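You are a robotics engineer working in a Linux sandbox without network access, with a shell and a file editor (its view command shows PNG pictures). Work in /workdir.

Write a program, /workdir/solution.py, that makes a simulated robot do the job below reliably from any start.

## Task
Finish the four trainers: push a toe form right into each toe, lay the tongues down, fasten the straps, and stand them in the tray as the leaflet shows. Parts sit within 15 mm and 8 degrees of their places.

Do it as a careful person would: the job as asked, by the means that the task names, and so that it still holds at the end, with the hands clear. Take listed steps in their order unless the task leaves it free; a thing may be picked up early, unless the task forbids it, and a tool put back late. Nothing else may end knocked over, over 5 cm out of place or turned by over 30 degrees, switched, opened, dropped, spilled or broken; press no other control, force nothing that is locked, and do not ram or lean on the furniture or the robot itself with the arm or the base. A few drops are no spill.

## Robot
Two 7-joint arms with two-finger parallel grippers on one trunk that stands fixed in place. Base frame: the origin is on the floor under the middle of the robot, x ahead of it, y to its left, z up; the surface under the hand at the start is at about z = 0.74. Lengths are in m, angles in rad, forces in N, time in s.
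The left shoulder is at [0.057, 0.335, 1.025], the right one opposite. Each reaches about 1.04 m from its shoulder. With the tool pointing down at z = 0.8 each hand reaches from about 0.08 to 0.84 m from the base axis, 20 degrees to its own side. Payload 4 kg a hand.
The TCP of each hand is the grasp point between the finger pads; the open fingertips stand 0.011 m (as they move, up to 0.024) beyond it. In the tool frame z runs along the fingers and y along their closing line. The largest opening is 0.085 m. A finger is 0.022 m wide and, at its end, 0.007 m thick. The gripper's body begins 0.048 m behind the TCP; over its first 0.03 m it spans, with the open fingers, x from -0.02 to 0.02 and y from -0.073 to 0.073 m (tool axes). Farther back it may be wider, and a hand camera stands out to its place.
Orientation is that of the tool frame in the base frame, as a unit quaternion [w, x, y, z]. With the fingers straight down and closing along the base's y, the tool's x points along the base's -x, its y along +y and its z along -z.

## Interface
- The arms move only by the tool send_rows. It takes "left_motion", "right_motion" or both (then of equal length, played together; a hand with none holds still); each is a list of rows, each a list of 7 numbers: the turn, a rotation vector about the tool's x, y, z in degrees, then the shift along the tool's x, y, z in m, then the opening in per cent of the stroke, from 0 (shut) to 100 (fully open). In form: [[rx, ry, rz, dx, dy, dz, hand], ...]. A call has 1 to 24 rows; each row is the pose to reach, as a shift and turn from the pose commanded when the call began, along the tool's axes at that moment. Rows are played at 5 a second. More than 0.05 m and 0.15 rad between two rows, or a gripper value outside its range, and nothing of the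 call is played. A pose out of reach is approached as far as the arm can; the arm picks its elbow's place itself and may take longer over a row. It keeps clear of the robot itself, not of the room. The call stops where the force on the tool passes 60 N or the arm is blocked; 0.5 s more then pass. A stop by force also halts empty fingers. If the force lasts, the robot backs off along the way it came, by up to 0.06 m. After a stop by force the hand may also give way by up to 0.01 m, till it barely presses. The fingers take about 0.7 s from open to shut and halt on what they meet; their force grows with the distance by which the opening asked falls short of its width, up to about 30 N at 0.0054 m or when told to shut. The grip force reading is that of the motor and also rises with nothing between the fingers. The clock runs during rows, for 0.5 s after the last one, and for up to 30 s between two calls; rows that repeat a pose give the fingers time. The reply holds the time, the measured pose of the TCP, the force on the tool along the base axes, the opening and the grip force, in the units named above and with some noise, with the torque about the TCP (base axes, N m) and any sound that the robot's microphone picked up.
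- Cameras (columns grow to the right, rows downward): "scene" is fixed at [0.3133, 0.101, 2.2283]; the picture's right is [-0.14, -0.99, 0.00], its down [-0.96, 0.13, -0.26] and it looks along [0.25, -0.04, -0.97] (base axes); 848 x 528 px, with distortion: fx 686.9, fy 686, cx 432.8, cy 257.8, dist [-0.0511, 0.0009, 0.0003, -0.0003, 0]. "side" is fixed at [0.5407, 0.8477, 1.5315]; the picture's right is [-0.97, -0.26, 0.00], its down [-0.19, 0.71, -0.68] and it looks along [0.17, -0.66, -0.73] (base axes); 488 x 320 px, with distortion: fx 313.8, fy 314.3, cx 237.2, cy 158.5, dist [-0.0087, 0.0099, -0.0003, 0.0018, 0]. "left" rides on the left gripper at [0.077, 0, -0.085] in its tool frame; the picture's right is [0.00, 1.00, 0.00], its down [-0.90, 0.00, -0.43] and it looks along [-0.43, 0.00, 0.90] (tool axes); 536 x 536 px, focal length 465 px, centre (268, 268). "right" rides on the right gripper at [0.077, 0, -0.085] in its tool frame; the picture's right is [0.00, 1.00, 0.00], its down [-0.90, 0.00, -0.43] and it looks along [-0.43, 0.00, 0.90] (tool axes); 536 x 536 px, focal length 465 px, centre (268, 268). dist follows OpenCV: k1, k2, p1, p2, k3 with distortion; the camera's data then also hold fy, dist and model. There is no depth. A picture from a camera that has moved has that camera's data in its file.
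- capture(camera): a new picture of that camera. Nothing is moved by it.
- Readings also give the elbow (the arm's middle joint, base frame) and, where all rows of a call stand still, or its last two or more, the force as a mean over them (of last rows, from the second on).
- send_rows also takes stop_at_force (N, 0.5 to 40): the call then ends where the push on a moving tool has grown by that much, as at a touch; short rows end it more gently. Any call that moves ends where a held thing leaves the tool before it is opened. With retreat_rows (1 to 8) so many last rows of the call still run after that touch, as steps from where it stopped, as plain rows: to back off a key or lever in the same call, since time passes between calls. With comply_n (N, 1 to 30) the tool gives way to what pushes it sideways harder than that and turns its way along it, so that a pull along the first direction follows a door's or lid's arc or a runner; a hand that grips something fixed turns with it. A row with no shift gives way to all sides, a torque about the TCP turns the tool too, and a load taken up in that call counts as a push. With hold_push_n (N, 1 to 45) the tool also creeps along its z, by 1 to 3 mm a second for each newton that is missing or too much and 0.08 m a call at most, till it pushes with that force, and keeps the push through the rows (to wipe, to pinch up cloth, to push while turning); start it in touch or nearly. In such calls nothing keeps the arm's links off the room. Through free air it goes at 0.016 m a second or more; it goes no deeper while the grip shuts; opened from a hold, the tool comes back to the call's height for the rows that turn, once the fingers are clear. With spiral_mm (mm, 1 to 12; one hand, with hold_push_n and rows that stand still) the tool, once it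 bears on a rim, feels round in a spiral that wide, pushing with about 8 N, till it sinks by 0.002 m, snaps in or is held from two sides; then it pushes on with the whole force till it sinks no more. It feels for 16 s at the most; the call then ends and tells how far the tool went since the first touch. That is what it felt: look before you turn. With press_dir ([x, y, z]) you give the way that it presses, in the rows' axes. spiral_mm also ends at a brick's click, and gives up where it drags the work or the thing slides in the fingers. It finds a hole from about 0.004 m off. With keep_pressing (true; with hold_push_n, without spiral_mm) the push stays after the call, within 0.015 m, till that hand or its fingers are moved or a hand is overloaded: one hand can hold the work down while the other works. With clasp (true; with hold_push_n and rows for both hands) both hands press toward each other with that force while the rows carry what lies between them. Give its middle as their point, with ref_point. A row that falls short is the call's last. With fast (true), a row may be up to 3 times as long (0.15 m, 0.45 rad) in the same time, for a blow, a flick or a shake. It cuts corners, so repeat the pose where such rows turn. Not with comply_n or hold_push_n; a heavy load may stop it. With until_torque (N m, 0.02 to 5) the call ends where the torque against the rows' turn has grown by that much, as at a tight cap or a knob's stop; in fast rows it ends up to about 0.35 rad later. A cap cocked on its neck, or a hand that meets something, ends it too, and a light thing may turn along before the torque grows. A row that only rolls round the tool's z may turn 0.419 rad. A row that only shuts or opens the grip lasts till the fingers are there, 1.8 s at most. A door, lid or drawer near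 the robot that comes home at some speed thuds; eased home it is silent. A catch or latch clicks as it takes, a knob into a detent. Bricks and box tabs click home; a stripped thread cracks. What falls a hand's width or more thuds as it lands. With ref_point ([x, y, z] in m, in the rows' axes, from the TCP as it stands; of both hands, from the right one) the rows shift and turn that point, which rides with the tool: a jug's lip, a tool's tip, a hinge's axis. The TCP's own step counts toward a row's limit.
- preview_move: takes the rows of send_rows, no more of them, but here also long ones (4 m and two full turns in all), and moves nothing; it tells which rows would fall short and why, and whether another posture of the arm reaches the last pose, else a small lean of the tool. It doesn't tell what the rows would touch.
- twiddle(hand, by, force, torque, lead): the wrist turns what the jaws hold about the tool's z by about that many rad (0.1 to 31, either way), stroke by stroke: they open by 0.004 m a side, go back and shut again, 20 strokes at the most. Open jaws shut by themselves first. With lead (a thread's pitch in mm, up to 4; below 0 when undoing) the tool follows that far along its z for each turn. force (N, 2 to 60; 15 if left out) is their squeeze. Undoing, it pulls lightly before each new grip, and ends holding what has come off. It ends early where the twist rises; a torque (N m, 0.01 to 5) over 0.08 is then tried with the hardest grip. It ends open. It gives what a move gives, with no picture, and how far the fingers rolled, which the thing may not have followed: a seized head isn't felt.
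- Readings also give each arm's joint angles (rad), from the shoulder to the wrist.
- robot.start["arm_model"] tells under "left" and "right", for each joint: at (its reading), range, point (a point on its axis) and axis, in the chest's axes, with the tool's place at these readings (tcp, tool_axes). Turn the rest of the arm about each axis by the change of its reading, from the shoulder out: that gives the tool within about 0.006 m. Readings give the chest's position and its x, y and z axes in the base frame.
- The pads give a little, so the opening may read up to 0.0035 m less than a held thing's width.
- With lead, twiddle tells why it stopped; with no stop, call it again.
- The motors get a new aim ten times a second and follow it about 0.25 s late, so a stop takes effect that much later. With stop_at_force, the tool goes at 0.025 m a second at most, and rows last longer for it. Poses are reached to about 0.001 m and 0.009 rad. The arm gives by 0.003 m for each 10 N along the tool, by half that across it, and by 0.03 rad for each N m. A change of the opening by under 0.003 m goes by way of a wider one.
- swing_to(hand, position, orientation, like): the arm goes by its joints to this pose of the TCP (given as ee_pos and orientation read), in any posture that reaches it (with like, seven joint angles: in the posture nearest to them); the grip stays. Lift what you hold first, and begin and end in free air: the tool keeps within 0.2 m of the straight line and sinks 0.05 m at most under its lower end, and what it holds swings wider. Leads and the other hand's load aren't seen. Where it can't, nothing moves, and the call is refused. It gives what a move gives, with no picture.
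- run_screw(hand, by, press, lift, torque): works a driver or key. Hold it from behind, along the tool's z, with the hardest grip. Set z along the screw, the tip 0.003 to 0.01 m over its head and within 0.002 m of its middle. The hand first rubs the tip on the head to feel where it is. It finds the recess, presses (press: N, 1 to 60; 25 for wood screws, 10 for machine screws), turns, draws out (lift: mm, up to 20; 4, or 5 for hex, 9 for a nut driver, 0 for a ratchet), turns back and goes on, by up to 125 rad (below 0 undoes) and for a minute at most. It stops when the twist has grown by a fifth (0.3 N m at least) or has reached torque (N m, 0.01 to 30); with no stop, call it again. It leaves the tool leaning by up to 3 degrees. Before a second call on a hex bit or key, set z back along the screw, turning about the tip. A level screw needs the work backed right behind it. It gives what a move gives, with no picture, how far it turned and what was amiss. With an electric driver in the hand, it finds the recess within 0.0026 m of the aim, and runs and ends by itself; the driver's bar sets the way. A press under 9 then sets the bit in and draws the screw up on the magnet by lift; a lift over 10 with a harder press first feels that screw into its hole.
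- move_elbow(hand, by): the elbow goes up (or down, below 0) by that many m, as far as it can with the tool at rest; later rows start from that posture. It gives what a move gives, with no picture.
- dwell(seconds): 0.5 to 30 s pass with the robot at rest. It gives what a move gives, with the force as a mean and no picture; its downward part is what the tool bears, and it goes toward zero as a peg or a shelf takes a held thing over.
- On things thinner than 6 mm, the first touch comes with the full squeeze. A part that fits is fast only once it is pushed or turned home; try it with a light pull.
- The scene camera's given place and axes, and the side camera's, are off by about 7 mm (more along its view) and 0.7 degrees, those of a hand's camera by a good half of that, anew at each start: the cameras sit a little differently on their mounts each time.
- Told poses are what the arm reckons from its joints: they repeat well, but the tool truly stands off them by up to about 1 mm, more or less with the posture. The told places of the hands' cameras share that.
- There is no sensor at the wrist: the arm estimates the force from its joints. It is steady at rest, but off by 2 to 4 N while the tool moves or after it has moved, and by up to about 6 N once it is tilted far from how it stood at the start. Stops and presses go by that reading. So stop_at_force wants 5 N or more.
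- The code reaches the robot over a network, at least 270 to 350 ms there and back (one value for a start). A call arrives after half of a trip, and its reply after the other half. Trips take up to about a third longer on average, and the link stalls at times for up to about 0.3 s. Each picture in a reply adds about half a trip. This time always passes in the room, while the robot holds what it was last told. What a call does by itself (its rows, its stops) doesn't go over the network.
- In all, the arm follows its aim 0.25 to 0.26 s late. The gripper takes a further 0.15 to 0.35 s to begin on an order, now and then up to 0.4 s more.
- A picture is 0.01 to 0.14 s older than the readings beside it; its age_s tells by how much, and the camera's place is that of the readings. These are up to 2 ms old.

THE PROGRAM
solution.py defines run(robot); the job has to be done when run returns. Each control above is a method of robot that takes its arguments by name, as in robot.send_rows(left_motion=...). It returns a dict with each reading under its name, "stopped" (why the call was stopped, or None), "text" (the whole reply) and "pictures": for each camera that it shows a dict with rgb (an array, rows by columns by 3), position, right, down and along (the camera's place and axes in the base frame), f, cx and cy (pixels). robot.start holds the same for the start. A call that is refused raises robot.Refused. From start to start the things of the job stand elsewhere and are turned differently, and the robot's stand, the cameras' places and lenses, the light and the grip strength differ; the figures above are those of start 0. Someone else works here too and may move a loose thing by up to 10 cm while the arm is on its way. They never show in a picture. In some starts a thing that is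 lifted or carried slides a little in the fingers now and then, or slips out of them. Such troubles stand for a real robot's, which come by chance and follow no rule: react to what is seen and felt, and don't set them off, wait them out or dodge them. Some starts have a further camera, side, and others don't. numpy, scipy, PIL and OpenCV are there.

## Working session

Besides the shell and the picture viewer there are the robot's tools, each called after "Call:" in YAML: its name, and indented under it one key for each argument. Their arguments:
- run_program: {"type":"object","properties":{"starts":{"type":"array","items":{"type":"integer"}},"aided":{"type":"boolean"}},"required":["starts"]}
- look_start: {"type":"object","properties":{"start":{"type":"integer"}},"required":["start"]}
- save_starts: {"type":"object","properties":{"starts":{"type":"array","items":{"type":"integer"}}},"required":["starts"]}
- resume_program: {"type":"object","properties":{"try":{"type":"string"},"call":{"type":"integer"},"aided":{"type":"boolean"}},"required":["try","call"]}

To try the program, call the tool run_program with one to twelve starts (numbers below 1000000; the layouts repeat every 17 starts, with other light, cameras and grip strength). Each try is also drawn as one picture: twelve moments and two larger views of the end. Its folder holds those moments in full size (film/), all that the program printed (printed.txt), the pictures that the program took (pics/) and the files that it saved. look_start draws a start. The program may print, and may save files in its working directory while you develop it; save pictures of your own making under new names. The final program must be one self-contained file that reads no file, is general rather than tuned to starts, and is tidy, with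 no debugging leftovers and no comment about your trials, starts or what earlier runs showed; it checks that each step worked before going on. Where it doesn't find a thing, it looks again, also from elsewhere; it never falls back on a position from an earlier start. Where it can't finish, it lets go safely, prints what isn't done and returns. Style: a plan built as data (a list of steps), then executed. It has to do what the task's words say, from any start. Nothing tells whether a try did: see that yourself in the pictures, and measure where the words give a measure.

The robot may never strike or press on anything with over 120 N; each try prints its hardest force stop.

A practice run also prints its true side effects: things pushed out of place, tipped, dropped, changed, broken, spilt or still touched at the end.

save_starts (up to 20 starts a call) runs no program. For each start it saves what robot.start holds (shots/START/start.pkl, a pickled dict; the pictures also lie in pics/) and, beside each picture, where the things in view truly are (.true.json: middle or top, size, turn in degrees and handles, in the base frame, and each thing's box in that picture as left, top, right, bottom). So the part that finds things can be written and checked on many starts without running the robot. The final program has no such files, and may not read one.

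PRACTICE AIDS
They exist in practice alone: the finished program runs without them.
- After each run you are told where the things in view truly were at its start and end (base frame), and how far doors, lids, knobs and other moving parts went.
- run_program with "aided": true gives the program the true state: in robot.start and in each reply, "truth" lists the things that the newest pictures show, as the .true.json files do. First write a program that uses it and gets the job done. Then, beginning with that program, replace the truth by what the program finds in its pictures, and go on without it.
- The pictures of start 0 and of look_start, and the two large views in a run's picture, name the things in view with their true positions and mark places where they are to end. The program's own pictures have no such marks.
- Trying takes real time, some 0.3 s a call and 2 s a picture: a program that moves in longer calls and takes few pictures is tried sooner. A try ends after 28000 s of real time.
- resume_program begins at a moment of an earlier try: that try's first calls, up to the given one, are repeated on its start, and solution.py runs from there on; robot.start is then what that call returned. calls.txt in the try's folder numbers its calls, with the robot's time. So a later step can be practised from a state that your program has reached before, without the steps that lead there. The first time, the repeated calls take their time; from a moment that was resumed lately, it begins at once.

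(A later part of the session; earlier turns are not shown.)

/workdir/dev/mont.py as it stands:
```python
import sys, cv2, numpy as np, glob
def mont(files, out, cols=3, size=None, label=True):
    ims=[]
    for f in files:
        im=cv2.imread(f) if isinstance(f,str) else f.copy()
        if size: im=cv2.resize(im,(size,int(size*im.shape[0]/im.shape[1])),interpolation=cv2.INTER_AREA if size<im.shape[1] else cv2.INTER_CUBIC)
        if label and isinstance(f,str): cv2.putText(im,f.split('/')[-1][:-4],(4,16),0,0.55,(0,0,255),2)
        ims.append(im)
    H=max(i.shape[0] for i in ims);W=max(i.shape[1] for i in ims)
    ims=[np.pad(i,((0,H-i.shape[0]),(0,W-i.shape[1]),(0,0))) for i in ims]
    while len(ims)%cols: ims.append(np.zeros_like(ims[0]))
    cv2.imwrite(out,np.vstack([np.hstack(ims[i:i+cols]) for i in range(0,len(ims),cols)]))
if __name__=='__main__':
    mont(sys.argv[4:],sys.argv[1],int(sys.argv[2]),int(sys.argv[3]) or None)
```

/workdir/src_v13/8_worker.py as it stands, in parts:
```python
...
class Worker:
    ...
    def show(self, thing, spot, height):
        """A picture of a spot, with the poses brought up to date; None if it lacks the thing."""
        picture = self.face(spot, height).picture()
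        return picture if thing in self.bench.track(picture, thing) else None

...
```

```bash
cd /workdir && cat src/6_motions.py src/9_plan.py
```

```text
# --------------------------------------------------------------------- families of motions

@dataclass
class Grip:
    cost: float
    tool: np.ndarray  # in the thing's frame
    opening: float
    width: float
    squeeze: float  # by how much less than that width the fingers are asked for
    leeway: float = 0.011


def fingertips(place, rotation, gap=0.0):
    """The tool pose that has its fingertips at a place given in millimetres."""
    return pose(mm(*place) - finger_reach(gap) * rotation[:, 2], rotation)


def waist_grip(cost, x, pitch, roll=0, spin=0):
    """A form's sides are parallel only round its middle; the pads' lowest corners go to x."""
    rotation = aim(0, pitch, roll, spin)
    corner = 11 * rotation[:, 0] * -np.sign(round(rotation[2, 0], 3))
    lower = 0.00045 * abs(roll)
    tool = fingertips((x, 0, 1000 * (WAIST_HEIGHT - lower)) - corner, rotation, WAIST)
    return Grip(cost, tool, 0.064, WAIST + lower / 2, 0.003 + lower / 2)


def rim_grip(cost, pitch, spin=0):
    """An upturned form is held by its rim, where that is widest."""
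    lean = math.sin(math.radians(pitch))
    tool = fingertips((5 + 2 * lean, 0, 16 + 18 * lean ** 2), aim(0, pitch, 0, spin), RIM)
    return Grip(cost, tool, 0.076, RIM, 0.004)


def wall_grip(cost, side, pitch, spin):
    """Where one side of an upturned form is hemmed in, the other is pinched."""
    place = -12, 24 * side, 14 + 11 * abs(math.sin(math.radians(pitch)))
    return Grip(cost, fingertips(place, aim(8 * side, pitch, 0, spin)), 0.026, 0.004, 0.004)


# Only a form that is held from behind can be led nose first into a shoe, or be turned over.
LEAD_GRIPS = [replace(waist_grip((50 - pitch) / 30, 5, pitch), leeway=0.004)
              for pitch in (50, 45, 40)]
FLIP_GRIPS = [rim_grip((60 - pitch) / 3, pitch) for pitch in (60, 55)]
RIM_GRIPS = [rim_grip((pitch / 45) ** 2, pitch, spin)
             for pitch in range(-60, 61, 10) for spin in (0, 180)]
WALL_GRIPS = [wall_grip(2 + (pitch / 45) ** 2, side, pitch, spin)
              for side in (1, -1) for pitch in range(-30, 31, 15) for spin in (0, 180)]
WAIST_GRIPS = [waist_grip((roll / 6) ** 2 + (pitch / 45) ** 2 + abs(x - 4) / 10,
                          x, pitch, roll, spin)
               for x in (4, -2, 10) for pitch in range(-60, 61, 10) for spin in (0, 180)
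               for roll in (0, 4, -4, 8, -8)]
SHOE_GRIPS = [Grip(((pitch - 5) / 20) ** 2, fingertips((-32, 0, 53), aim(0, pitch, 0, spin), 0.085),
                   0.085, 0.073, 0.073, 0.003)
              for pitch in range(-35, 36, 5) for spin in (0, 180)]
COLLAR_GRIPS = [Grip(2 + (pitch / 25) ** 2,
                     fingertips((-52, 25 * side, 64), aim(10 * side, pitch, 0, spin), 0.008),
                     0.028, 0.008, 0.008, 0.006)
                for side in (1, -1) for pitch in range(-30, 41, 10) for spin in (0, 180)]


def carry_grips(form):
    return RIM_GRIPS + WALL_GRIPS if form.upturned else WAIST_GRIPS


def motion(cost, hand, legs, purpose=None):
    """A candidate motion; it costs more the farther the camera is turned round to the robot."""
    tool = legs[0].goals[-1]
    twist = wrapped(heading(tool) - hand.arm.bearing(tool[:3, 3]))
    return Motion(cost + (twist / 150) ** 2, hand, legs, purpose)


def looks(hand, spot, height, table, yaws=None):
    """Camera poses that show a spot from that height over the table, steeply if possible."""
    for slant, yaw in itertools.product((8, 16, 24, 32, 40), yaws or (0, hand.arm.bearing(spot))):
        rotation = aim(yaw, 25.5 + slant)
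        back = turn("z", yaw)[:, 0] * (TABLE_Z + height - spot[2]) * math.tan(math.radians(slant))
        x, y = spot[:2] - back[:2]
        camera = (x, np.clip(y, table.right + 0.1, table.left - 0.1), TABLE_Z + height)
        tool = pose(camera - rotation @ CAMERA_MOUNT[:3, 3], rotation)
        yield Motion(slant / 10 + abs(yaw) / 60, hand, [Leg([tool], FULL_GAP)])


def label_looks(hand, tray, distance):
    spot = carry(tray.pose, (-TRAY_HALF[0], 0, 0.01))
    for slant, yaw in itertools.product((35, 28), (0, 20, -20, 35, -35)):
        rotation = aim(heading(tray.pose) + yaw, slant + 14)
        camera = spot - aim(heading(tray.pose) + yaw, slant)[:, 2] * (distance + 0.1)
        tool = pose(camera - rotation @ CAMERA_MOUNT[:3, 3], rotation)
        yield Motion((35 - slant) / 10 + abs(yaw) / 40, hand, [Leg([tool], FULL_GAP)])


def picks(hand, form, grips):
    for grip in grips:
        tool = form.pose @ grip.tool
        if hand.arm.reaches(tool):
            yield motion(grip.cost, hand, [Leg([over(hand, tool, 0.05)], grip.opening, form),
                                           Leg([tool], grip.opening, form),
                                           Leg([over(hand, tool, 0.025)], grip.width)], grip)


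def set_downs(hand, grip, form):
    """Let a form go in the pose that it is given with."""
    tool, load = form.pose @ grip.tool, replace(form, pose=inverse(grip.tool))
    if hand.arm.reaches(tool):
        yield motion(0, hand, [Leg([over(hand, tool, 0.025)], grip.width, load=load),
                               Leg([over(hand, tool, 0.012), tool], grip.width),
                               Leg([tool, over(hand, tool, 0.05)], grip.opening)], grip)


def slides(start):
    """How a form can be pushed about: (spot and direction of the push, the poses it passes)."""
    rim = [(-57, 0, 0), (51, 0, 180)] + [
        (x, side * y, -side * way) for side in (1, -1) for x, y, way in
        ((-44, 18, 78), (-28, 22, 85), (0, 26, 90), (24, 24, 98), (34, 21, 108))]
    for (x, y, way), count in itertools.product(rim, (3, 5, 7, 9)):
        push = turn("z", way)[:, 0]
        swing = (x * push[1] - y * push[0]) / FORM_SPREAD ** 2
        advance = 10 / (1 + (FORM_SPREAD * swing) ** 2)
        stride = level(*mm(*push[:2]) * advance, math.degrees(swing * advance))
        trail = list(itertools.accumulate([stride] * count, np.matmul, initial=start))
        yield level(*mm(x, y), way), trail


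def run_up(tool, way, points):
    """How far the shut fingers can go that way before they meet one of the points."""
    boxes = hand_boxes(0)[:4]
    boxes[:, 2] = -boxes[:, 3]
    local = np.repeat(carry(inverse(tool), points), 2, axis=1)
    crossings = (local[:, None] - boxes) / np.repeat(way @ tool[:3, :3] + 1e-9, 2)
    enter, leave = np.sort(crossings.reshape(-1, 3, 2)).T
    return enter.max(0)[enter.max(0) < leave.min(0)].min(initial=math.inf)


def nudges(hand, form, spot, trail):
    """Shut fingers push or draw a form by a spot, so that it passes through the trail of poses."""
    bearing = hand.arm.bearing(trail[0][:3, 3])
    tips = (4, 18) if spot[0, 3] < -0.02 else (4,)
    for pitch, yaw, tip in itertools.product((14, 20, 26, 32, 38, 45, 54), (0, 25, -25), tips):
        rotation = aim(bearing + yaw, pitch)
        place = mm(0, 0, tip + 11 * math.sin(math.radians(pitch)))

        def at(frame, standoff=0.0):
            contact = frame @ spot
            tool, way = fingertips(1000 * carry(contact, place), rotation), contact[:3, 0]
            overlap = max(0, -run_up(tool, way, carry(frame, form.surface)))
            return shifted(tool, *-way * (overlap + standoff))

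        if hand.arm.reaches(begin := at(trail[0], 0.008)) and hand.arm.reaches(at(trail[-1])):
            end = at(trail[-1], 0.008)
            cost = (pitch / 40) ** 4 + abs(yaw) / 80 + tip / 20 + 120 * max(spot[0, 3], 0)
            yield motion(cost, hand, [Leg([over(hand, begin, 0.05)], 0), Leg([begin], 0),
                                      Leg([at(frame) for frame in trail[1::2]], 0),
                                      Leg([end, over(hand, end, 0.05)], 0)], trail[-1])


def fork_leg(shoe, gap, *points):
    """A leg along a shoe's middle; points are (x, z, pitch) of the fingertips."""
    return Leg([shoe.pose @ fingertips((x, 0, z), aim(pitch=pitch), FORK)
                for x, z, pitch in points], gap, shoe)


def fork_legs(shoe):
    """Tip a form that is lodged between the collars back, then round its tail, down, and away."""
    return [fork_leg(shoe, WAIST + 0.013, (2, 135, 0)),
            fork_leg(shoe, 0.020, (-21, 135, 0)),
            fork_leg(shoe, 0.054, (-47.5, 116, 4)),
            fork_leg(shoe, FORK, (-41, 102, 4), (-39, 89, 8), (-36, 85, 12)),
            fork_leg(shoe, FORK + 0.010, (-50, 125, 8))]


def form_easings(hand, shoe):
    """The same from high up, for a form that is perched on the collars."""
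    *_, down, away = fork_legs(shoe)
    down = replace(down, goals=fork_leg(shoe, FORK, (-56, 152, 4)).goals + down.goals)
    yield motion(0, hand, [fork_leg(shoe, 0.07, (-60, 165, 4)), down, away])


def form_tippings(hand, shoe):
    """Pinch the tail of a form that stands bolt upright in a shoe and tip it back."""
    yield motion(0, hand, [fork_leg(shoe, 0.046, (2, 160, 0), (2, 122, 0)),
                           fork_leg(shoe, 0.022, (-20, 119, 0), (-45, 108, 0)),
                           fork_leg(shoe, 0.050, (-52, 135, 0))])


def extractions(hand, shoe, x):
    """Pinch the tail of a form that lies badly in a shoe, and draw it out."""
    form = shoe.pose @ pose(mm(x + 20, 0, 65), turn("y", 47)) @ ON_SIDE
    for pitch, roll in itertools.product((20, 10), (0, 6, -6)):
        above, pinch, *out = (shoe.pose @ fingertips((x - back, 0, z), aim(0, pitch, roll), 0.03)
                              for back, z in ((10, 141), (0, 91), (18, 121), (25, 181)))
        grip = Grip(0, inverse(form) @ pinch, 0.075, 0.03, 0.03, 0.03)
        yield motion((20 - pitch) / 10 + abs(roll) / 3, hand,
                     [Leg([above], grip.opening, shoe), Leg([pinch], grip.opening, shoe),
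                      Leg(out, grip.width, shoe)], grip)


def insertions(hand, shoe, grip=LEAD_GRIPS[0]):
    """Lodge a form nose first between the collars, then ease it through."""
    def rim_at(*points):
        return [shoe.pose @ pose(mm(x, 0, z), turn("y", dip)) @ pose(mm(7, 0, -2.5)) @ grip.tool
                for x, z, dip in points]

    lodge = rim_at((-30, 95, 58), (-30.5, 92.5, 52), (-34, 92.5, 46))
    yield motion(0, hand, [Leg(rim_at((-50, 165, 58)), WAIST, shoe, Form(inverse(grip.tool))),
                           Leg(rim_at((-48, 128, 58)), WAIST, shoe), Leg(lodge, WAIST, shoe),
                           *fork_legs(shoe)], grip)


def strokes(hand, shoe, after, cost, lead, stroke, leave, gaps=(0, 0)):
    """Fingers come in, feel their way on a shoe and go on; points are (x, y, z, rotation)."""
    def leg(points, gap, work):
        return Leg([shoe.pose @ fingertips(point[:3], point[3], gaps[0]) for point in points],
                   gap, work)

    return motion(cost, hand, [leg(lead, gaps[0], shoe), leg(stroke, gaps[0], after),
                               leg(leave, gaps[1], after)])


def heel_strokes(hand, shoe):
    """One finger of the open hand slips down between heel and form and edges the form on."""
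    for spin, pitch in itertools.product((90, -90), (0, 6)):
        def pad_at(*points):
            return [(x - 500 * FULL_GAP, 0, z - 500 * FULL_GAP * math.radians(pitch),
                     aim(0, pitch, 0, spin)) for x, z in points]

        yield strokes(hand, shoe, shoe, pitch / 3, pad_at((-83, 122)),
                      pad_at((-83, 77), (-94, 74), (-94, 63), (-84, 60), (-70, 52), (-44, 52)),
                      pad_at((-50, 55), (-50, 125)), (FULL_GAP, FULL_GAP))


def form_pushes(hand, shoe, seat=Seat(50)):
    """Shut fingers meet a form's tail high up, steer it into line and push it on."""
    meeting, aside = -22 - min(seat.shortfall, 52), np.clip(seat.skew, -7, 7)
    behind = np.clip(meeting - 6, -79, -45)
    if seat.lie != "flat":
        behind, feel, push = -48, [(-48, 0, 52)], [(-45, 0, 50)]
    elif seat.shortfall > 38:
        feel, push = [(behind, 0, 84), (behind + 12, aside / 2, 79)], [(-38, aside / 2, 58)]
    else:
        across = np.clip(aside - 1.4 * (seat.skew - FORM_LINE * shoe.side), -6, 6)
        feel = [(behind, 0, 52), (meeting, aside, 50)]
        push = [(min(meeting + 20, -8), across, 50), (-8, across, 50)]
    x, _, z = push[-1]
    leave = push + push[-1:] * 2 + [(x - 14, 0, z + 2), (x - 20, 0, 125)]
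    for pitch in (0, 6, -6, 12):
        yield strokes(hand, shoe, shoe, abs(pitch) / 6,
                      *([(*point, aim(pitch=pitch)) for point in points]
                        for points in ([(behind, 0, 135)], feel, leave)))


def form_presses(hand, shoe, seat=Seat(20)):
    """The fingers open between heel and form, and so press it home with a firmer push."""
    middle = np.clip(-22 - seat.shortfall, -66, -41)
    for spin, pitch in itertools.product((90, -90), (0, 6)):
        lean, behind = aim(0, pitch, 0, spin), min(middle, -55)
        yield strokes(hand, shoe, shoe, pitch / 3, [(behind, 0, 122, lean)],
                      [(behind, 0, 55, lean), (middle, 0, 55, lean)], [(middle, 0, 125, lean)],
                      (0, 0.052))


def tongue_strokes(hand, shoe):
    path = [(68, 128), (35, 128), (15, 124), (0, 118), (-10, 112), (-14, 106), (-14, 100)]
    for pitch, roll in itertools.product((10, 0, 20, 30), (0, 12, -12)):
        lean = aim(0, pitch, roll)
        yield strokes(hand, shoe, replace(shoe, tongue_down=True),
                      abs(pitch - 10) / 10 + abs(roll) / 8, [(68, 0, 165, lean)],
                      [(x, 0, z, lean) for x, z in path], [(-8, 0, 150, lean)])


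def strap_sweeps(hand, shoe):
    """Push a form that has fallen between collar and open strap off toward the toe."""
    for pitch, roll in itertools.product((10, 20), (20, 28, 14)):
        lean, y = aim(0, pitch, shoe.side * roll), 42 * shoe.side
        yield strokes(hand, shoe, shoe, pitch / 20 + abs(roll - 20) / 10, [(-90, y, 150, lean)],
                      [(-90, y, 99, lean), (2, y, 99, lean)], [(-30, y, 150, lean)])


def strap_strokes(hand, shoe):
    for pitch, roll in itertools.product((5, -5, 15, 25), (0, 12, 24, 34, -12)):
        def at(y, z, share):
            return 5, shoe.side * y, z, aim(0, pitch, shoe.side * roll * share)

        lean = max(roll, 0)
        path = [(100 - lean / 4, 157 + lean / 3, 1), (75 - lean / 4, 148 + lean / 4, 0.8),
                (55, 135, 0.5), (40, 122, 0.2), (28, 112, 0), (20, 105, 0), (18, 100, 0),
                (18, 87, 0)]
        yield strokes(hand, shoe, replace(shoe, strapped=True),
                      abs(pitch - 5) / 10 + (roll / 20) ** 2, [at(path[0][0], 195, 1)],
                      [at(*point) for point in path], [at(18, 140, 0)])


def shoe_moves(hand, shoe, goal, grips, heights):
    """Grip a shoe, take it at one of the heights to a goal, turning either way, and let go."""
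    shortest = wrapped(heading(goal) - heading(shoe.pose))
    swings = [shortest] + ([shortest - math.copysign(360, shortest)] if abs(shortest) > 100 else [])
    for grip, height, swing in itertools.product(grips, heights, swings):
        begin, end = shoe.pose @ grip.tool, goal @ grip.tool
        if not (hand.arm.reaches(begin) and hand.arm.reaches(end)):
            continue
        shares = np.linspace(0, 1, 2 + int(abs(swing) / 20))
        way = [hand.arm.drawn_in(level(*(shoe.pose + share * (goal - shoe.pose))[:2, 3],
                                       heading(shoe.pose) + share * swing, TABLE_Z + height)
                                 @ grip.tool) for share in shares]
        clear = min(height, 0.035)
        load = replace(shoe, pose=inverse(grip.tool))
        yield motion(grip.cost + 10 * height + abs(swing) / 360, hand,
                     [Leg([over(hand, begin, 0.06)], grip.opening, shoe),
                      Leg([begin], grip.opening, shoe),
                      Leg([shifted(begin, z=clear), way[0]], grip.width),
                      Leg(way[1:], grip.width, load=load),
                      Leg([shifted(end, z=clear), end], grip.width),
                      Leg([end, over(hand, end, 0.06)], grip.opening, replace(shoe, pose=goal))],
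                     (grip, goal))


# ---------------------------------------------------------------------------------- the plan

@dataclass
class Step:
    words: str
    shoe: Shoe
    act: object
    is_done: object


def make_plan(worker):
    """The task's steps in its order, each for all the shoes, and a last look at every shoe."""
    bench = worker.bench
    shoes = sorted(bench.shoes, key=lambda shoe: -apart(shoe.pose, bench.tray.pose)[0])

    def stretch(shoe):
        hand = min(worker.hands, key=lambda hand: math.dist(hand.arm.shoulder, shoe.pose[:3, 3]))
        return math.dist(hand.arm.shoulder, worker.bay_of(shoe)[:3, 3])

    stages = [("toe form in the {}", shoes, worker.fill, lambda shoe: shoe.filled),
              ("tongue of the {} down", shoes, worker.lay_tongue, lambda shoe: shoe.tongue_down),
              ("strap of the {} fastened", shoes, worker.fasten_strap, lambda shoe: shoe.strapped),
              ("{} in its bay", sorted(shoes, key=stretch, reverse=True), worker.put_in_tray,
               worker.stands_in_bay)]
    work = [Step(words.format(shoe), shoe, act, is_done)
            for words, order, act, is_done in stages for shoe in order]
    last_checks = [step for shoe in shoes for step in work[len(shoes):] if step.shoe is shoe]
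    return work + last_checks


def carry_out(worker, step, rounds=20):
    """Look, act and look again till the step is seen to be done."""
    worker.bench.fruitless.clear()
    for left in range(rounds, -1, -1):
        try:
            worker.inspect(step.shoe)
            if step.is_done(step.shoe):
                return True
            if left:
                step.act(step.shoe)
        except Setback as setback:
            print(f"{step.words}: {setback}")
            worker.recover()
            if isinstance(setback, DeadEnd):
                break
    return False


def run(robot):
    worker = Worker(robot)
    try:
        worker.survey()
        given_up = set()
        for step in make_plan(worker):
            if step.shoe not in given_up and not carry_out(worker, step):
                given_up.add(step.shoe)
                print(f"not done: {step.words}, and what comes after it for that trainer")
    except Setback as setback:
        print(f"not done: the whole job, since {setback}")
    for hand in worker.hands:
        with suppress(Setback):
            worker.retire(hand)
```

```bash
cd /workdir && cat src/5_planner.py; cat dev/resurvey.py dev/t159.py; ls runs | tail -15
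```

```text
# ---------------------------------------------------------------------------------- planning

SAFE_Z = TABLE_Z + 0.215
WALL_GAP = 0.012  # beyond the table's sides everything counts as wall
LEAST_ROOM = 0.002
AMPLE_ROOM = 0.012
STRAP_GIVE = mm(0, 0, 0, 4, 0, 0)  # the hand's sides may brush the strap of the shoe they work on


@dataclass(eq=False)
class Leg:
    goals: list
    gap: float
    work: Thing = None  # what the fingers, but not the rest of the hand, may touch
    load: Thing = None  # what is carried clear of everything, posed in the tool frame


@dataclass
class Motion:
    cost: float
    hand: Hand
    legs: list
    purpose: object = None
    entry: np.ndarray = None
    posture: np.ndarray = None

    def resembles(self, other):
        difference = np.abs(self.legs[0].goals[0] - other.legs[0].goals[0])
        return difference[:3, :3].max() < 0.1 and difference[:3, 3].max() < 0.012


@lru_cache(maxsize=None)
def hand_shape(gap):
    boxes = hand_boxes(gap)
    outline = corners(boxes).reshape(-1, 3)
    return np.float32(boxes), np.vstack([outline, outline * (1, -1, 1)])


def distance_to_boxes(tools, boxes, cloud):
    local = np.float32((cloud - tools[:, None, :3, 3]) @ tools[:, :3, :3]).reshape(-1, 3)
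    local[:, 1] = np.abs(local[:, 1])
    low, high = boxes[:, ::2], boxes[:, 1::2]
    near = local[np.all((local > low.min(0) - AMPLE_ROOM) & (local < high.max(0) + AMPLE_ROOM), 1)]
    outside = np.maximum(0, np.maximum(low - near[:, None], near[:, None] - high))
    return math.sqrt((outside ** 2).sum(2).min(initial=AMPLE_ROOM ** 2))


def over(hand, tool, height):
    return hand.arm.drawn_in(shifted(tool, z=height))


def cheapest(motions):
    return min((motion for motion in motions if motion and math.isfinite(motion.cost)),
               key=lambda motion: motion.cost, default=None)


class Planner:
    """Chooses among motions, given the things that they have to keep clear of."""

    def __init__(self, table, things, fruitless):
        self.right, self.left = table.right - WALL_GAP, table.left + WALL_GAP
        self.front, self.fruitless = table.front, fruitless
        self.cloud = np.vstack([np.zeros((1, 3))] + [thing.cloud() for thing in things])
        self.tree = cKDTree(self.cloud)

    def wall_room(self, points):
        return min(points[..., 1].min() - self.right, self.left - points[..., 1].max())

    def room_for(self, points):
        nearest = self.tree.query(points.reshape(-1, 3), distance_upper_bound=0.02)[0].min()
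        return min(nearest - 0.003, self.wall_room(points), AMPLE_ROOM)

    def room(self, tools, leg):
        tools = np.array(tools)
        boxes, outline = hand_shape(leg.gap)

        def swept(points):
            return points @ tools[:, :3, :3].swapaxes(1, 2) + tools[:, None, :3, 3]

        points = swept(outline)
        low, high = points.min((0, 1)) - AMPLE_ROOM, points.max((0, 1)) + AMPLE_ROOM
        if points[..., 2].min() < TABLE_Z + 0.001 or self.wall_room(points) < LEAST_ROOM:
            return 0
        if leg.work and distance_to_boxes(tools, boxes[3:] - STRAP_GIVE, leg.work.cloud()) == 0:
            return 0
        near = self.cloud[np.all((self.cloud > low) & (self.cloud < high), 1)]
        room = min(self.wall_room(points), distance_to_boxes(tools, boxes, near))
        if leg.load and room >= LEAST_ROOM:
            room = min(room, self.room_for(swept(leg.load.cloud()[::2])))
        return room

    def raised(self, hand, tool, leg):
        """The pose, lifted over everything on the table and kept well off the walls."""
        points = carry(tool, np.vstack([hand_shape(leg.gap)[1]]
                                       + ([leg.load.cloud()] if leg.load else [])))
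        aside = (max(0, self.right + 0.03 - points[:, 1].min())
                 + min(0, self.left - 0.03 - points[:, 1].max()))
        rise = max(0, SAFE_Z - points[:, 2].min())
        return hand.arm.drawn_in(shifted(tool, 0, aside, rise), 0.012)

    def strain(self, arm, trails):
        """How unwelcome each trail of joint angles is; infinite where the arm would not fit."""
        joints = arm.forward(trails.reshape(-1, 7))[1].reshape(*trails.shape, 3)
        ys = joints[:, :, [3, 5], 1]
        wall = np.minimum(ys - self.right, self.left - ys).min((1, 2)) - 0.058
        slack = np.minimum(trails - arm.low, arm.high - trails).min(1)
        fastest = np.abs(np.diff(trails, axis=1)).max((1, 2), initial=0)
        cost = (4 * (np.maximum(0, 0.45 - slack) ** 2).sum(1) + 3 * ramp(wall, 0.04, 0) ** 2
                + 10 * np.maximum(0, fastest - 0.25)
                + (trails ** 2).mean(1) @ (0.03, 0, 0.1, 0, 0.15, 0, 0.03))
        from_idle_hand = joints[:, :, 5] - (arm.shoulder * (1, -1, 1) + REST_OFFSET)
        fits = ((wall > 0) & (slack.min(1) > 0.06) & (joints[:, :, 3, 2].min(1) > SAFE_Z + 0.05)
                & (np.linalg.norm(from_idle_hand[..., :2], axis=2).min(1) > 0.15))
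        return np.where(fits, cost, np.inf)

    def posture_for(self, hand, entry, path):
        """The best posture in which to begin a path, with its cost."""
        trails = hand.arm.follow(hand.arm.postures(entry), path)
        if not len(trails):
            return math.inf, None
        costs = self.strain(hand.arm, trails)
        choice = (costs + 0.02 * ((trails[:, 0] - hand.angles) ** 2).sum(1)).argmin()
        return costs[choice], trails[choice, 0]

    def swing_is_clear(self, hand, posture):
        """Whether the joints can turn evenly to a posture, even if the tool sags on the way."""
        trail = np.linspace(hand.angles, posture, 32)[1:]
        tools = hand.arm.forward(trail)[0]
        tools[:, 2, 3] -= 0.025
        return (self.room(tools, Leg([], hand.gap)) > LEAST_ROOM
                and np.isfinite(self.strain(hand.arm, trail[None, 5:])[0]))

    def rough_cost(self, motion):
        """The cost as far as the given poses alone tell it."""
        arm = motion.hand.arm
        if (not all(arm.reaches(goal) for leg in motion.legs for goal in leg.goals)
                or any(map(motion.resembles, self.fruitless))):
            return math.inf
        return motion.cost + self.crowding((leg.goals, leg) for leg in motion.legs)

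    def crowding(self, stretches):
        least = AMPLE_ROOM
        for tools, leg in stretches:
            least = min(least, self.room(tools, leg))
            if least < LEAST_ROOM:
                return math.inf
        return 3 * ramp(least, AMPLE_ROOM, LEAST_ROOM) ** 2

    def complete(self, motion):
        """The motion with its way in from above, a last leg back up, its posture and full cost."""
        hand, first, last = motion.hand, motion.legs[0], motion.legs[-1]
        entry = self.raised(hand, first.goals[0], first)
        legs = motion.legs + [replace(last, goals=[self.raised(hand, last.goals[-1], last)])]
        starts = [entry] + [leg.goals[-1] for leg in legs]
        cost = motion.cost + self.crowding((subdivided(start, leg.goals, 0.012, 5), leg)
                                           for start, leg in zip(starts, legs))
        if math.isinf(cost):
            return replace(motion, cost=cost)
        path = subdivided(entry, [goal for leg in legs for goal in leg.goals], 0.03)
        strain, posture = self.posture_for(hand, entry, path)
        return replace(motion, cost=cost + strain, legs=legs, entry=entry, posture=posture)

    def least_rise(self, hand, tool, leg):
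        """How far a pose has to be lifted to be well clear of the table and the things on it."""
        def room_at(rise):
            return self.room([shifted(over(hand, tool, rise), z=-0.006)], leg)

        least = max(0, TABLE_Z + 0.025 - carry(tool, leg.load.cloud())[:, 2].min())
        rises, enough = np.arange(least, 0.25, 0.016), room_at(0.25)
        return next((rise for rise in rises if room_at(rise) >= enough), 0.25)

    def low_ways(self, hand, start, goal, leg):
        """Ways, straight and bowed, that go no higher than the things under them demand."""
        line = [start, *subdivided(start, [shifted(goal, z=start[2, 3] - goal[2, 3])], 0.03, 7.4)]
        shares = np.linspace(0, 1, len(line))
        along_x, along_y = (goal - start)[:2, 3]
        outward = np.array([along_y, -along_x]) * math.copysign(1, along_y)
        for bow in (0, 0.14, 0.28):
            track = [shifted(tool, *outward * 4 * bow * share * (1 - share))
                     for tool, share in zip(line, shares)]
            rises = [self.least_rise(hand, tool, leg) for tool in track[1:-1]]
            rises = np.r_[0, rises, goal[2, 3] - start[2, 3]]
            behind, ahead = np.maximum.accumulate(rises), np.maximum.accumulate(rises[::-1])[::-1]
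            rises = np.minimum(np.r_[behind[1:], behind[-1]], np.r_[ahead[0], ahead[:-1]])
            way = subdivided(start, [*map(partial(over, hand), track, rises), goal], 0.04)
            if self.room(subdivided(way[0], way, 0.02), leg) >= LEAST_ROOM:
                yield way

    def peril(self, way, leg):
        """The cost of passing close by things, and of a fall from high up or off the table."""
        x, _, z = (np.array(way) @ leg.load.pose)[:, :3, 3].T
        fall = ((z - TABLE_Z) * (1.5 + 3 * ramp(x - self.front, 0.25, 0.05))).sum()
        return float(fall + self.crowding([(way[len(way) // 4:], leg)]))

    def linked(self, pick, then):
        """Two complete motions as one, in one posture and joined by the least perilous way."""
        hand, arrival = pick.hand, then.legs[0]
        ways = self.low_ways(hand, pick.legs[-2].goals[-1], arrival.goals[0], arrival)
        for way in sorted(ways, key=partial(self.peril, leg=arrival)):
            legs = [*pick.legs[:-1], replace(arrival, goals=way), *then.legs]
            path = subdivided(pick.entry, [goal for leg in legs for goal in leg.goals], 0.04)
            strain, posture = self.posture_for(hand, pick.entry, path)
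            if math.isfinite(strain):
                cost = pick.cost + then.cost + strain + self.peril(way, arrival)
                return Motion(cost, hand, legs, (pick.purpose, then.purpose), pick.entry, posture)
        return None

    def ranked(self, motions):
        """The feasible motions, roughly the cheapest first; each is worked out only when due."""
        queue = [(motion.cost, number, 0, motion) for number, motion in enumerate(motions)]
        heapq.heapify(queue)
        while queue:
            cost, number, stage, motion = heapq.heappop(queue)
            if stage == 2:
                yield motion
                continue
            if stage == 0:
                cost = self.rough_cost(motion)
            else:
                motion = self.complete(motion)
                cost = motion.cost - 0.3
            if math.isfinite(cost):
                heapq.heappush(queue, (cost, number, stage + 1, motion))

    def best(self, motions):
        return next(self.ranked(motions), None)


import sys; sys.path.insert(0,'/workdir/dev')
from env import *
def raw(run):
    out={}
    for p in sorted(glob.glob(f'/workdir/runs/{run}/pics/*.png'),key=lambda p:int(p.split('/')[-1].split('_')[0])):
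        n,side=p.split('/')[-1][:-4].split('_')
        if int(n): out[int(n)]=(side,p)
    return out
def shot(p): return dict(json.load(open(p[:-4]+'.json')),rgb=cv2.imread(p)[:,:,::-1].copy())
def resurvey(run,k=10):
    R=raw(run); S=[(s,shot(p)) for s,p in list(R.values())[:k]]
    M={side:calibrate_mount([x for s,x in S if s==side]) for side in HANDS}
    B=Bench(); P=[Picture(x,M[s],FULL_GAP) for s,x in S]; B.discover(P)
    return R,M,B,S,P
if __name__=='__main__':
    R,M,B,S,P=resurvey(sys.argv[1])
    for t in B.things(): print(desc(t))
    ims=[]
    for n in map(int,sys.argv[2:]):
        s,p=R[n]; x=shot(p); Q=Picture(x,M[s],FULL_GAP); im=overlay(Q,x['rgb'],B.things(B.leaflet))
        if B.leaflet:
            for u,v in Q.project(B.leaflet.cloud())[:,:2]: cv2.circle(im,(int(u),int(v)),1,(255,0,0))
        ims.append(cv2.resize(im,(420,420)))
    print(list(R)[:12]); cv2.imwrite('/workdir/v/show.png',np.hstack(ims))
from resurvey import *
R,M,B,S,P=resurvey('040_start159')
Rb,*_=layout(159%17); W=Worker(Rb); W.bench=B; h=W.hands[1]; A=h.arm
shoe=[s for s in B.shoes if str(s).startswith('green right')][0]
[s for s in B.shoes if str(s).startswith('green left')][0].pose=level(0.702,-0.332,-4,0.74)
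form=Form(level(0.873,-0.3,65,0.74)); B.forms=[form]
look=B.planner().best(looks(h,carry(form.pose,mm(0,0,20)),0.34,B.table)); h.angles=look.posture; print('look',look.posture,look.entry[:3,3])
ways=list(filter(None,(W.best(insertions,shoe,g) for g in LEAD_GRIPS)))
for k in range(3):
    pl=B.planner(form); mv=W.plan_delivery(pl,form,ways) or W.plan_staging(pl,form,ways)
    T=mv.entry; print(round(mv.cost,1),T[:3,3],round(heading(T)),round(math.degrees(math.acos(-T[2,2]))),mv.posture)
    tr=np.linspace(h.angles,mv.posture,11); tools,J,_=A.forward(tr); p=tools[:,:3,3]; d=p[-1]-p[0]
    s=np.clip((p-p[0])@d/(d@d),0,1); print('  off line',np.linalg.norm(p-p[0]-s[:,None]*d,axis=1).max().round(3),'sink',(min(p[0,2],p[-1,2])-p[:,2].min()).round(3),'wrist y',J[:,5,1].min().round(3))
    B.fruitless.append(mv)
045_start156
045_start159
045_start163
045_start164
045_start168
046_start169
046_start170
046_start171
046_start172
046_start173
046_start174
046_start175
046_start176
046_start177
046_start178
```

```bash
cd /workdir && ls runs/046_start169 && cat runs/046_start169/printed.txt | uniq -c | head -40 && ls runs/046_start169/pics | wc -l && cat dev/raw.py dev/env.py && wc -l runs/046_start169/calls.txt && ls runs/046_start169/film
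```

```text
calls.txt
film
film.png
pics
printed.txt
solution.py
      1 toe form in the green right trainer: the form is not where it was
     14 toe form in the green right trainer: found no way to get at a toe form
      1 toe form in the green right trainer: the right hand was stopped on its way
     20 toe form in the blue left trainer: found no way to get at a toe form
      1 not done: toe form in the blue left trainer, and what comes after it for that trainer
      1 blue right trainer in its bay: the left hand was stopped on its way
372
import sys,cv2,glob,numpy as np
# raw.py cols size run from to : montage of the pictures of an unaided run
c,s,run,a,b=int(sys.argv[1]),int(sys.argv[2]),sys.argv[3],int(sys.argv[4]),int(sys.argv[5])
ims=[]
for p in sorted(glob.glob(f'/workdir/runs/{run}/pics/*.png'),key=lambda p:int(p.split('/')[-1].split('_')[0])):
    n=int(p.split('/')[-1].split('_')[0])
    if a<=n<=b:
        im=cv2.imread(p); cv2.putText(im,p.split('/')[-1][:-4],(5,25),0,0.9,(0,0,255),2); ims.append(cv2.resize(im,(s,s),interpolation=cv2.INTER_AREA))
ims+=[np.zeros_like(ims[0])]*(-len(ims)%c)
cv2.imwrite('/workdir/v/show.png',np.vstack([np.hstack(ims[i:i+c]) for i in range(0,len(ims),c)])); print(len(ims))
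"""loads the parts in src/ as one module namespace, for offline tests"""
import glob,sys,pickle,json,time
sys.path.insert(0,'/workdir/dev')
exec(compile(''.join(open(f).read() for f in sorted(glob.glob('/workdir/src/*.py'))),'solution','exec'))
from mont import mont
np.set_printoptions(precision=3,suppress=True,linewidth=220)
def true_pose(t): return level(t['centre'][0],t['centre'][1],t['yaw']+90,t['foot_top_z'][0])
def overlay(P,rgb,things):
    im=rgb[:,:,::-1].copy()
    for t in things:
        if t is None: continue
        c=P.draw(t); c[c==1]=0
        e=(c!=np.roll(c,1,0))|(c!=np.roll(c,1,1)); im[e]=(0,0,255)
    return im
class FakeRobot:
    class Refused(Exception): pass
    def __init__(s,start): s.start=start
def layout(s):
    T={}
    for f in sorted(glob.glob(f'/workdir/shots/{s}/pics/*.true.json')):
        j=json.load(open(f)); j=j['things'] if isinstance(j,dict) and 'things' in j else j
        for t in j:
            if 'yaw' in t: T[(t['name'],round(t['centre'][0],2),round(t['centre'][1],2))]=t
    T=list(T.values())
    shoes=[Shoe(true_pose(t),t['name'].split()[0],1 if 'right' in t['name'] else -1) for t in T if t['name'].endswith('trainer')]
    forms=[Form(true_pose(t)) for t in T if t['name']=='toe form']
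    tray=[Tray(true_pose(t)) for t in T if 'tray' in t['name']][0]
    R=FakeRobot(pickle.load(open(f'/workdir/shots/{s}/start.pkl','rb')))
    return R,shoes,forms,tray,Table(0.486 if tray.pose[0,3]<0.675 else 0.536,-0.482,0.782)
def caps(run):
    """the captures of a run: dicts with rgb filled in, keyed by call number"""
    fs=sorted(glob.glob(f'/workdir/runs/{run}/cap_*.pkl'),key=lambda f:int(f.split('_')[-1][:-4]))
    ps=sorted((p for p in glob.glob(f'/workdir/runs/{run}/pics/*.png') if '/000_' not in p),key=lambda p:int(p.split('/')[-1].split('_')[0]))
    out={}
    for f,p in zip(fs,ps):
        d=pickle.load(open(f,'rb')); [v.pop(q,0) for k,v in d['things'] for q in ('filled','shortfall','skew','seat')]; d['png']=p; out[int(f.split('_')[-1][:-4])]=d
    assert len(fs)==len(ps),(len(fs),len(ps))
    return out
def rgb_of(d): return cv2.imread(d['png'])[:,:,::-1].copy()
def pic_of(d): return Picture(dict(d['shot'],rgb=rgb_of(d)),d['mount'],d['gap'])
def worker_at(run,n):
    d=caps(run)[n]; s=int(run.split('start')[1])%17
    R,shoes,forms,tray,table=layout(s); W=Worker(R); B=W.bench; B.table=table
    for k,v in d['things']:
        t=globals()[k](**v)
        if k=='Shoe': B.shoes.append(t)
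        elif k=='Form': B.forms.append(t)
        elif k=='Tray': B.tray=t
        else: B.leaflet=t
    return W,B,d
def desc(t): return f'{t} ({t.pose[0,3]:.3f},{t.pose[1,3]:.3f},{t.pose[2,3]:.3f},{heading(t.pose):.0f})'
681 runs/046_start169/calls.txt
00_0s.png
01_42s.png
02_112s.png
03_168s.png
04_265s.png
05_369s.png
06_573s.png
07_795s.png
08_985s.png
09_1153s.png
10_1421s.png
11_1651s.png
```

```bash
cd /workdir && cat src/4_arms.py src/7_bench.py
```

```text
# -------------------------------------------------------------------------------------- arms

REST_OFFSET = np.array([0.38, 0, 0.07])  # of an idle hand from its shoulder


class Arm:
    """Kinematics of one arm. Joint angles are in radians, a row for each of several postures."""

    def __init__(self, start, side):
        model = start["arm_model"][side]
        chest = pose(start["chest position"], np.array(start["chest axes"]).T)
        self.at, (self.low, self.high) = np.array(model["at"]), np.array(model["range"]).T
        self.points = carry(chest, model["point"])
        self.axes = np.array(model["axis"]) @ chest[:3, :3].T
        self.axes /= np.linalg.norm(self.axes, axis=1, keepdims=True)
        self.tool = chest @ pose(model["tcp"], np.array(model["tool_axes"]).T)
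        self.screws = np.zeros((7, 4, 4))
        self.screws[:, :3, :3] = np.cross(np.eye(3), self.axes[:, None])
        self.screws[:, :3, 3] = np.cross(self.points, self.axes)
        (self.upright,), (joints,), (axes,) = self.forward(np.zeros((1, 7)))
        self.senses = np.sign(axes[range(7), [2, 1, 2, 1, 2, 1, 2]])
        self.shoulder = np.r_[joints[0, :2], joints[1, 2]]
        self.upper, self.fore, self.wrist = np.diff([*joints[[1, 3, 5], 2], self.upright[2, 3]])
        self.reach = self.upper + self.fore - 0.007

    def forward(self, angles):
        change = (angles - self.at)[..., None, None]
        links = (np.eye(4) + np.sin(change) * self.screws
                 + (1 - np.cos(change)) * (self.screws @ self.screws))
        frames = np.stack(list(itertools.accumulate(links.swapaxes(0, 1), np.matmul)), 1)
        joints = (frames[..., :3, :3] @ self.points[..., None])[..., 0] + frames[..., :3, 3]
        axes = (frames[..., :3, :3] @ self.axes[..., None])[..., 0]
        return frames[:, -1] @ self.tool, joints, axes

    def toward(self, angles, goal, rounds):
        """Least change of the joints that brings the tool to a pose, and what is still amiss."""
        for _ in range(rounds):
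            tool, joints, axes = self.forward(angles)
            error = np.hstack([goal[:3, 3] - tool[:, :3, 3],
                               0.15 * np.cross(tool[:, :3, :3], goal[None, :3, :3], axis=1).sum(2)])
            slopes = np.dstack([np.cross(axes, tool[:, None, :3, 3] - joints), 0.3 * axes])
            gram = slopes.swapaxes(1, 2) @ slopes + 5e-5 * np.eye(6)
            change = (slopes @ np.linalg.solve(gram, error[..., None]))[..., 0]
            change /= np.maximum(1, np.abs(change).max(1, keepdims=True) / 0.2)
            angles = np.clip(angles + change, self.low, self.high)
        return angles, np.linalg.norm(error, axis=1)

    def wrist_offset(self, tool):
        return tool[:3, 3] - self.wrist * tool[:3, 2] - self.shoulder

    def reaches(self, tool):
        return 0.30 < np.linalg.norm(self.wrist_offset(tool)) <= self.reach

    def drawn_in(self, tool, spare=0.002):
        """The pose, moved level toward the shoulder if it is out of reach."""
        offset = self.wrist_offset(tool)
        most = math.sqrt(max((self.reach - spare) ** 2 - offset[2] ** 2, 0))
        return shifted(tool, *offset[:2] * min(0, most / np.linalg.norm(offset[:2]) - 1))

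    def bearing(self, place):
        return math.degrees(math.atan2(place[1] - self.shoulder[1], place[0] - self.shoulder[0]))

    def postures(self, tool):
        """Postures for a pose, with the elbow swung to several places and the wrist either way."""
        offset = self.wrist_offset(tool)
        distance = np.linalg.norm(offset)
        ahead = offset / distance
        aside = np.cross((0, 0, 1), ahead) / np.linalg.norm(ahead[:2])
        along = (self.upper ** 2 - self.fore ** 2 + distance ** 2) / (2 * distance)
        out = math.sqrt(max(self.upper ** 2 - along ** 2, 1e-4))

        def point_at(frame, direction, sign=None):
            x, y, z = frame.T @ direction
            sign = sign or math.copysign(1, x)
            twist, bend = math.atan2(sign * y, sign * x), sign * math.atan2(math.hypot(x, y), z)
            return [twist, bend], frame @ Rotation.from_euler("ZY", (twist, bend)).as_matrix()

        seeds = []
        for swing, sign in itertools.product(np.radians([0, 12, -12, 25, -25, 45, -45]), (1, -1)):
            elbow = along * ahead + out * (math.cos(swing) * np.cross(ahead, aside)
                                           + math.sin(swing) * aside)
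            shoulder_angles, frame = point_at(np.eye(3), elbow)
            elbow_angles, frame = point_at(frame, offset - elbow, 1)
            wrist_angles, frame = point_at(frame, tool[:3, 2], sign)
            spin = math.radians(heading(frame.T @ tool[:3, :3] @ self.upright[:3, :3].T))
            seeds.append(self.senses * (shoulder_angles + elbow_angles + wrist_angles + [spin]))
        angles, error = self.toward(np.clip(seeds, self.low, self.high), tool, 8)
        return angles[error < 0.0005]

    def stages(self, angles, posture):
        """Postures that split a swing into parts so straight that the arm makes no detour."""
        for count in range(1, 7):
            stops = np.linspace(angles, posture, count + 1)
            tools = self.forward(np.linspace(stops[:-1], stops[1:], 9).reshape(-1, 7))[0]
            places = tools[:, :3, 3].reshape(9, count, 3)
            stray = np.linalg.norm(places - np.linspace(places[0], places[-1], 9), axis=2)
            sag = places[[0, -1], :, 2].min(0) - places[..., 2]
            if stray.max() < 0.15 and sag.max() < 0.03:
                break
        return stops[1:]

    def follow(self, angles, path):
        """Joint angles (posture, step, joint) along a path, for the postures that keep to it."""
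        trail, worst = [angles], np.zeros(len(angles))
        for goal in path:
            angles, error = self.toward(angles, goal, 4)
            trail.append(angles)
            worst = np.maximum(worst, error)
        return np.stack(trail, 1)[worst < 0.001]


class Hand:
    """One arm with its gripper and camera, as the robot's controls drive them."""

    def __init__(self, robot, side):
        self.robot, self.side, self.arm = robot, side, Arm(robot.start, side)
        self.mount = CAMERA_MOUNT
        self.rest = pose(self.arm.shoulder + REST_OFFSET, aim(pitch=10))
        self.load = self.grip = None  # the held thing, posed in the tool frame, and how it is held
        self.trail = []  # the poses passed since the fingers last took hold
        self.read(robot.start)
        self.asked_pose, self.asked_gap = self.pose, self.gap

    def read(self, reply):
        w, x, y, z = reply[f"{self.side}_orientation"]
        self.pose = pose(reply[f"{self.side}_ee_pos"], Rotation.from_quat((x, y, z, w)).as_matrix())
        self.gap = float(np.clip(reply[f"{self.side}_finger_gap"], 0, FULL_GAP))
        self.angles = np.array(reply[f"{self.side}_joint angles"])

    def move(self, goals, step=0.03, touch=None):
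        """Go through the poses. False if the tool was stopped, as by a touch of that force."""
        path = subdivided(self.asked_pose, goals, step, min(7.5, 600 * step))
        options = {"stop_at_force": touch} if touch else {}
        while path:
            part, path = path[:24], path[24:]
            rows = [np.r_[Rotation.from_matrix(change[:3, :3]).as_rotvec(degrees=True),
                          change[:3, 3], 100 * self.asked_gap / FULL_GAP].tolist()
                    for change in inverse(self.asked_pose) @ np.array(part)]
            try:
                reply = self.robot.send_rows(**{f"{self.side}_motion": rows}, **options)
            except self.robot.Refused:
                return False
            self.read(reply)
            if not reply["stopped"] and "out of reach" not in reply["text"]:
                self.asked_pose = part[-1]
                self.trail += part
                continue
            distances = [math.dist(self.pose[:3, 3], tool[:3, 3]) for tool in part]
            self.asked_pose = self.pose
            self.trail += part[:np.argmin(distances)]
            if "left the tool" in str(reply["stopped"]) and not self.load:
                path = subdivided(self.pose, part[np.argmin(distances):] + path, step)
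            elif reply["stopped"] or distances[-1] > 0.003:
                return False
        return True

    def must_move(self, goals, step=0.03, touch=None):
        if not self.move(goals, step, touch):
            raise Setback(f"the {self.side} hand was stopped on its way")

    def set_gap(self, gap, halt=0.0):
        """Ask for an opening and wait for the fingers to get there, or to the width of a halt."""
        gap = min(gap, FULL_GAP)
        if abs(gap - self.asked_gap) > 0.001:
            self.asked_gap = gap
            self.move([self.asked_pose] * 2)
            if abs(self.gap - max(gap, halt)) > 0.004:
                self.move([self.asked_pose] * 3)

    def swing(self, goal, posture):
        """Turn the joints evenly to a posture. False if the arm did not get there."""
        stages = self.arm.stages(self.angles, posture)
        for tool, angles in zip([*self.arm.forward(stages)[0][:-1], goal], stages):
            x, y, z, w = Rotation.from_matrix(tool[:3, :3]).as_quat().tolist()
            try:
                reply = self.robot.swing_to(hand=self.side, position=tool[:3, 3].tolist(),
                                            orientation=[w, x, y, z], like=angles.tolist())
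            except self.robot.Refused:
                return False
            self.read(reply)
            self.asked_pose = self.pose if reply["stopped"] else tool
            if reply["stopped"]:
                return False
        return True

    def capture(self):
        return self.robot.capture(camera=self.side)["pictures"][self.side]

    def picture(self):
        return Picture(self.capture(), self.mount, self.gap)

    def take(self, thing, grip):
        self.set_gap(grip.width - grip.squeeze, grip.width)
        self.load, self.grip = replace(thing, pose=inverse(grip.tool)), grip
        self.trail = [self.asked_pose]

    def feels_something(self):
        return self.gap > self.asked_gap + 0.0008

    def feel_hold(self):
        if not self.feels_something() or abs(self.gap - self.grip.width) > self.grip.leeway:
            raise Setback(f"the {self.side} hand has no proper hold")

    def held(self):
        """The held thing where it is now, in a list that is empty if there is none."""
        return [replace(self.load, pose=self.pose @ self.load.pose)] if self.load else []


# ------------------------------------------------------------------- what is on the table

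# The leaflet's order of the bays, from the left as seen from the heel side.
BAY_ORDER = [("blue", -1), ("blue", 1), ("green", -1), ("green", 1)]
LEAST_LIKENESS = {Shoe: 0.57, Form: 0.70, Tray: 0.72}


class Bench:
    """Where the things are believed to be. Forms that are in a shoe or a hand are not listed."""

    def __init__(self):
        self.table = self.tray = self.leaflet = None
        self.shoes, self.forms = [], []
        self.missing = set()  # things that were not where they were last seen
        self.fruitless = []  # motions that did not do their work in the present step

    def things(self, *but):
        return [thing for thing in (*self.shoes, *self.forms, self.tray, self.leaflet)
                if thing and thing not in but and thing not in self.missing]

    def loose(self, *but):
        return self.things(self.tray, self.leaflet, *but)

    def planner(self, *but):
        return Planner(self.table, self.things(*but), self.fruitless)

    def mask(self, picture, thing, held=()):
        """The pixels that can tell about a thing; the floor is as dark as a form."""
        mask = picture.besides([*self.loose(thing), *held])
        return mask & self.table.mask(picture) if isinstance(thing, Form) else mask

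    def discover(self, pictures):
        """Add what these pictures show and is not known yet. True once everything is found."""
        self.table = find_table(pictures)
        for picture in pictures:
            known = {(shoe.colour, shoe.side) for shoe in self.shoes}
            for shoe in find_shoes(picture, [Shoe(None, *kind) for kind in BAY_ORDER], self.shoes):
                if (shoe.colour, shoe.side) not in known:
                    known.add((shoe.colour, shoe.side))
                    self.shoes.append(shoe)
        self.tray = self.tray or find_tray(pictures, self.shoes)
        for picture in pictures:
            self.forms += find_forms(picture, self.tray, self.mask(picture, Form(None)))
        if self.tray:
            self.leaflet = find_leaflet(pictures, self.table, self.things(self.leaflet))
        return len(self.shoes) == len(BAY_ORDER) <= len(self.forms) and bool(self.tray)

    def track(self, picture, subject):
        """Return the things that a picture shows; its subject and what has moved get new poses."""
        def has_moved():
            distance, angle = apart(fitted.pose, thing.pose)
            return distance > 0.007 or angle > 5

        seen = []
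        for thing in (*self.loose(), self.tray):
            mask, is_tray = self.mask(picture, thing), thing is self.tray
            if picture.in_view(thing, mask | is_tray) < (0.88 if is_tray else 0.6):
                continue
            fitted = fit(thing, [(picture, mask)], 0.032 if is_tray else 0.004)[1]
            if isinstance(thing, Shoe) and has_moved():
                toe = carry(fitted.pose, TOE_MIDDLE)
                fitted = fit_by_toe([thing], toe, picture, mask, thing.pose[2, 3])
            in_doubt = (thing is subject and isinstance(thing, Form)
                        and (thing.upturned or lies_upturned(fitted, picture)))
            if in_doubt or likeness(fitted, picture, mask) < LEAST_LIKENESS[type(thing)]:
                self.missing.add(thing)
                continue
            if thing is subject or has_moved():
                thing.pose = fitted.pose
            self.missing.discard(thing)
            seen.append(thing)
        if self.leaflet:
            self.track_leaflet(picture)
        return seen + self.rediscover(picture)

    def track_leaflet(self, picture):
        """Pictures show only part of the leaflet, so a new pose has to fit clearly better."""
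        mask = picture.besides(self.things(self.leaflet))
        if picture.in_view(self.leaflet, mask) > 0.15:
            score, fitted = fit(self.leaflet, [(picture, mask)], 0.016, 0.002)
            if score > 1.15 * abs(picture.score(self.leaflet, mask)):
                self.leaflet.pose = fitted.pose

    def stray_form(self, picture, shoe):
        """A rough stand-in for a form that lies on a shoe or leans against it, if one does."""
        inside = np.isin(picture.draw(shoe), [PATCH_CODES[kind] for kind in ("lining", "black")])
        mask = picture.besides(self.loose(shoe)) & self.table.mask(picture) & ~inside
        strays = (Form(level(*middle[:2], heading(shoe.pose), TABLE_Z))
                  for middle in picture.blobs(picture.classes["dark"], mask, 0.05, 0.0015))
        return next((form for form in strays if form.crowds(shoe.pose)), None)

    def lacks_forms(self):
        return len(set(self.forms) - self.missing) < sum(not shoe.seat for shoe in self.shoes)

    def write_off(self, thing):
        """Stop looking for a thing; a form that is nowhere to be seen may be in any shoe."""
        self.missing.discard(thing)
        if thing in self.forms:
            self.forms.remove(thing)
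            for shoe in self.shoes if self.lacks_forms() else ():
                shoe.seat = shoe.seat or Seat()

    def rediscover(self, picture):
        """Return the missing things that a picture shows; unexpected forms are noted too."""
        def claim(thing, found):
            nearest = min(found, key=lambda new: np.dot(apart(new.pose, thing.pose), (1, 0.0003)))
            found.remove(nearest)
            thing.pose = nearest.pose
            if isinstance(thing, Form):
                thing.upturned = nearest.upturned
            self.missing.discard(thing)

        sought = set(self.missing)
        for shoe in self.shoes:
            if shoe in sought and (found := find_shoes(picture, [shoe], self.loose())):
                claim(shoe, found)
        if self.tray in sought and (tray := find_tray([picture], self.loose())):
            claim(self.tray, [tray, Tray(tray.pose @ level(0, 0, 180))])
        found = find_forms(picture, self.tray, self.mask(picture, Form(None)))
        while found and (lost := self.missing.intersection(self.forms)):
            likeliest = min(lost, key=lambda form: min(apart(form.pose, new.pose) for new in found))
            claim(likeliest, found)
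        self.forms += [] if self.missing else found
        return list(sought - self.missing)
```

```bash
cd /workdir && python3 - <<'E'
import cv2,glob,numpy as np
fs=sorted(glob.glob('runs/046_start169/film/*.png'))
ims=[cv2.imread(f) for f in fs]
print(ims[0].shape)
ims=[cv2.resize(ims[i],(640,400)) for i in (0,1,2,3,4,11)]
cv2.imwrite('v/show.png',np.vstack([np.hstack(ims[:3]),np.hstack(ims[3:])]))
E
sed -n 20,60p runs/046_start169/calls.txt | cut -c1-150
```

```text
(400, 640, 3)
20 52.0 s capture
21 58.0 s swing_to
22 58.3 s capture
23 83.2 s swing_to
24 83.5 s capture
25 91.0 s swing_to
26 94.4 s swing_to
27 94.8 s capture
28 100.0 s swing_to
29 100.3 s capture
30 105.6 s send_rows
31 109.5 s swing_to
32 111.6 s send_rows
33 111.9 s capture
34 115.2 s send_rows
35 117.0 s send_rows
36 122.8 s send_rows
37 123.8 s send_rows
38 124.8 s send_rows
39 126.2 s send_rows
40 128.3 s send_rows
41 130.2 s send_rows
42 132.2 s send_rows
43 134.0 s send_rows
44 139.2 s swing_to
45 139.5 s capture
46 145.5 s swing_to
47 145.8 s capture
48 148.2 s send_rows
49 151.9 s swing_to
50 155.2 s swing_to
51 157.1 s send_rows
52 157.4 s capture
53 160.7 s send_rows
54 162.7 s send_rows
55 168.5 s send_rows
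56 168.8 s capture
57 170.5 s send_rows
58 173.9 s send_rows
59 175.5 s send_rows
60 178.2 s send_rows
```

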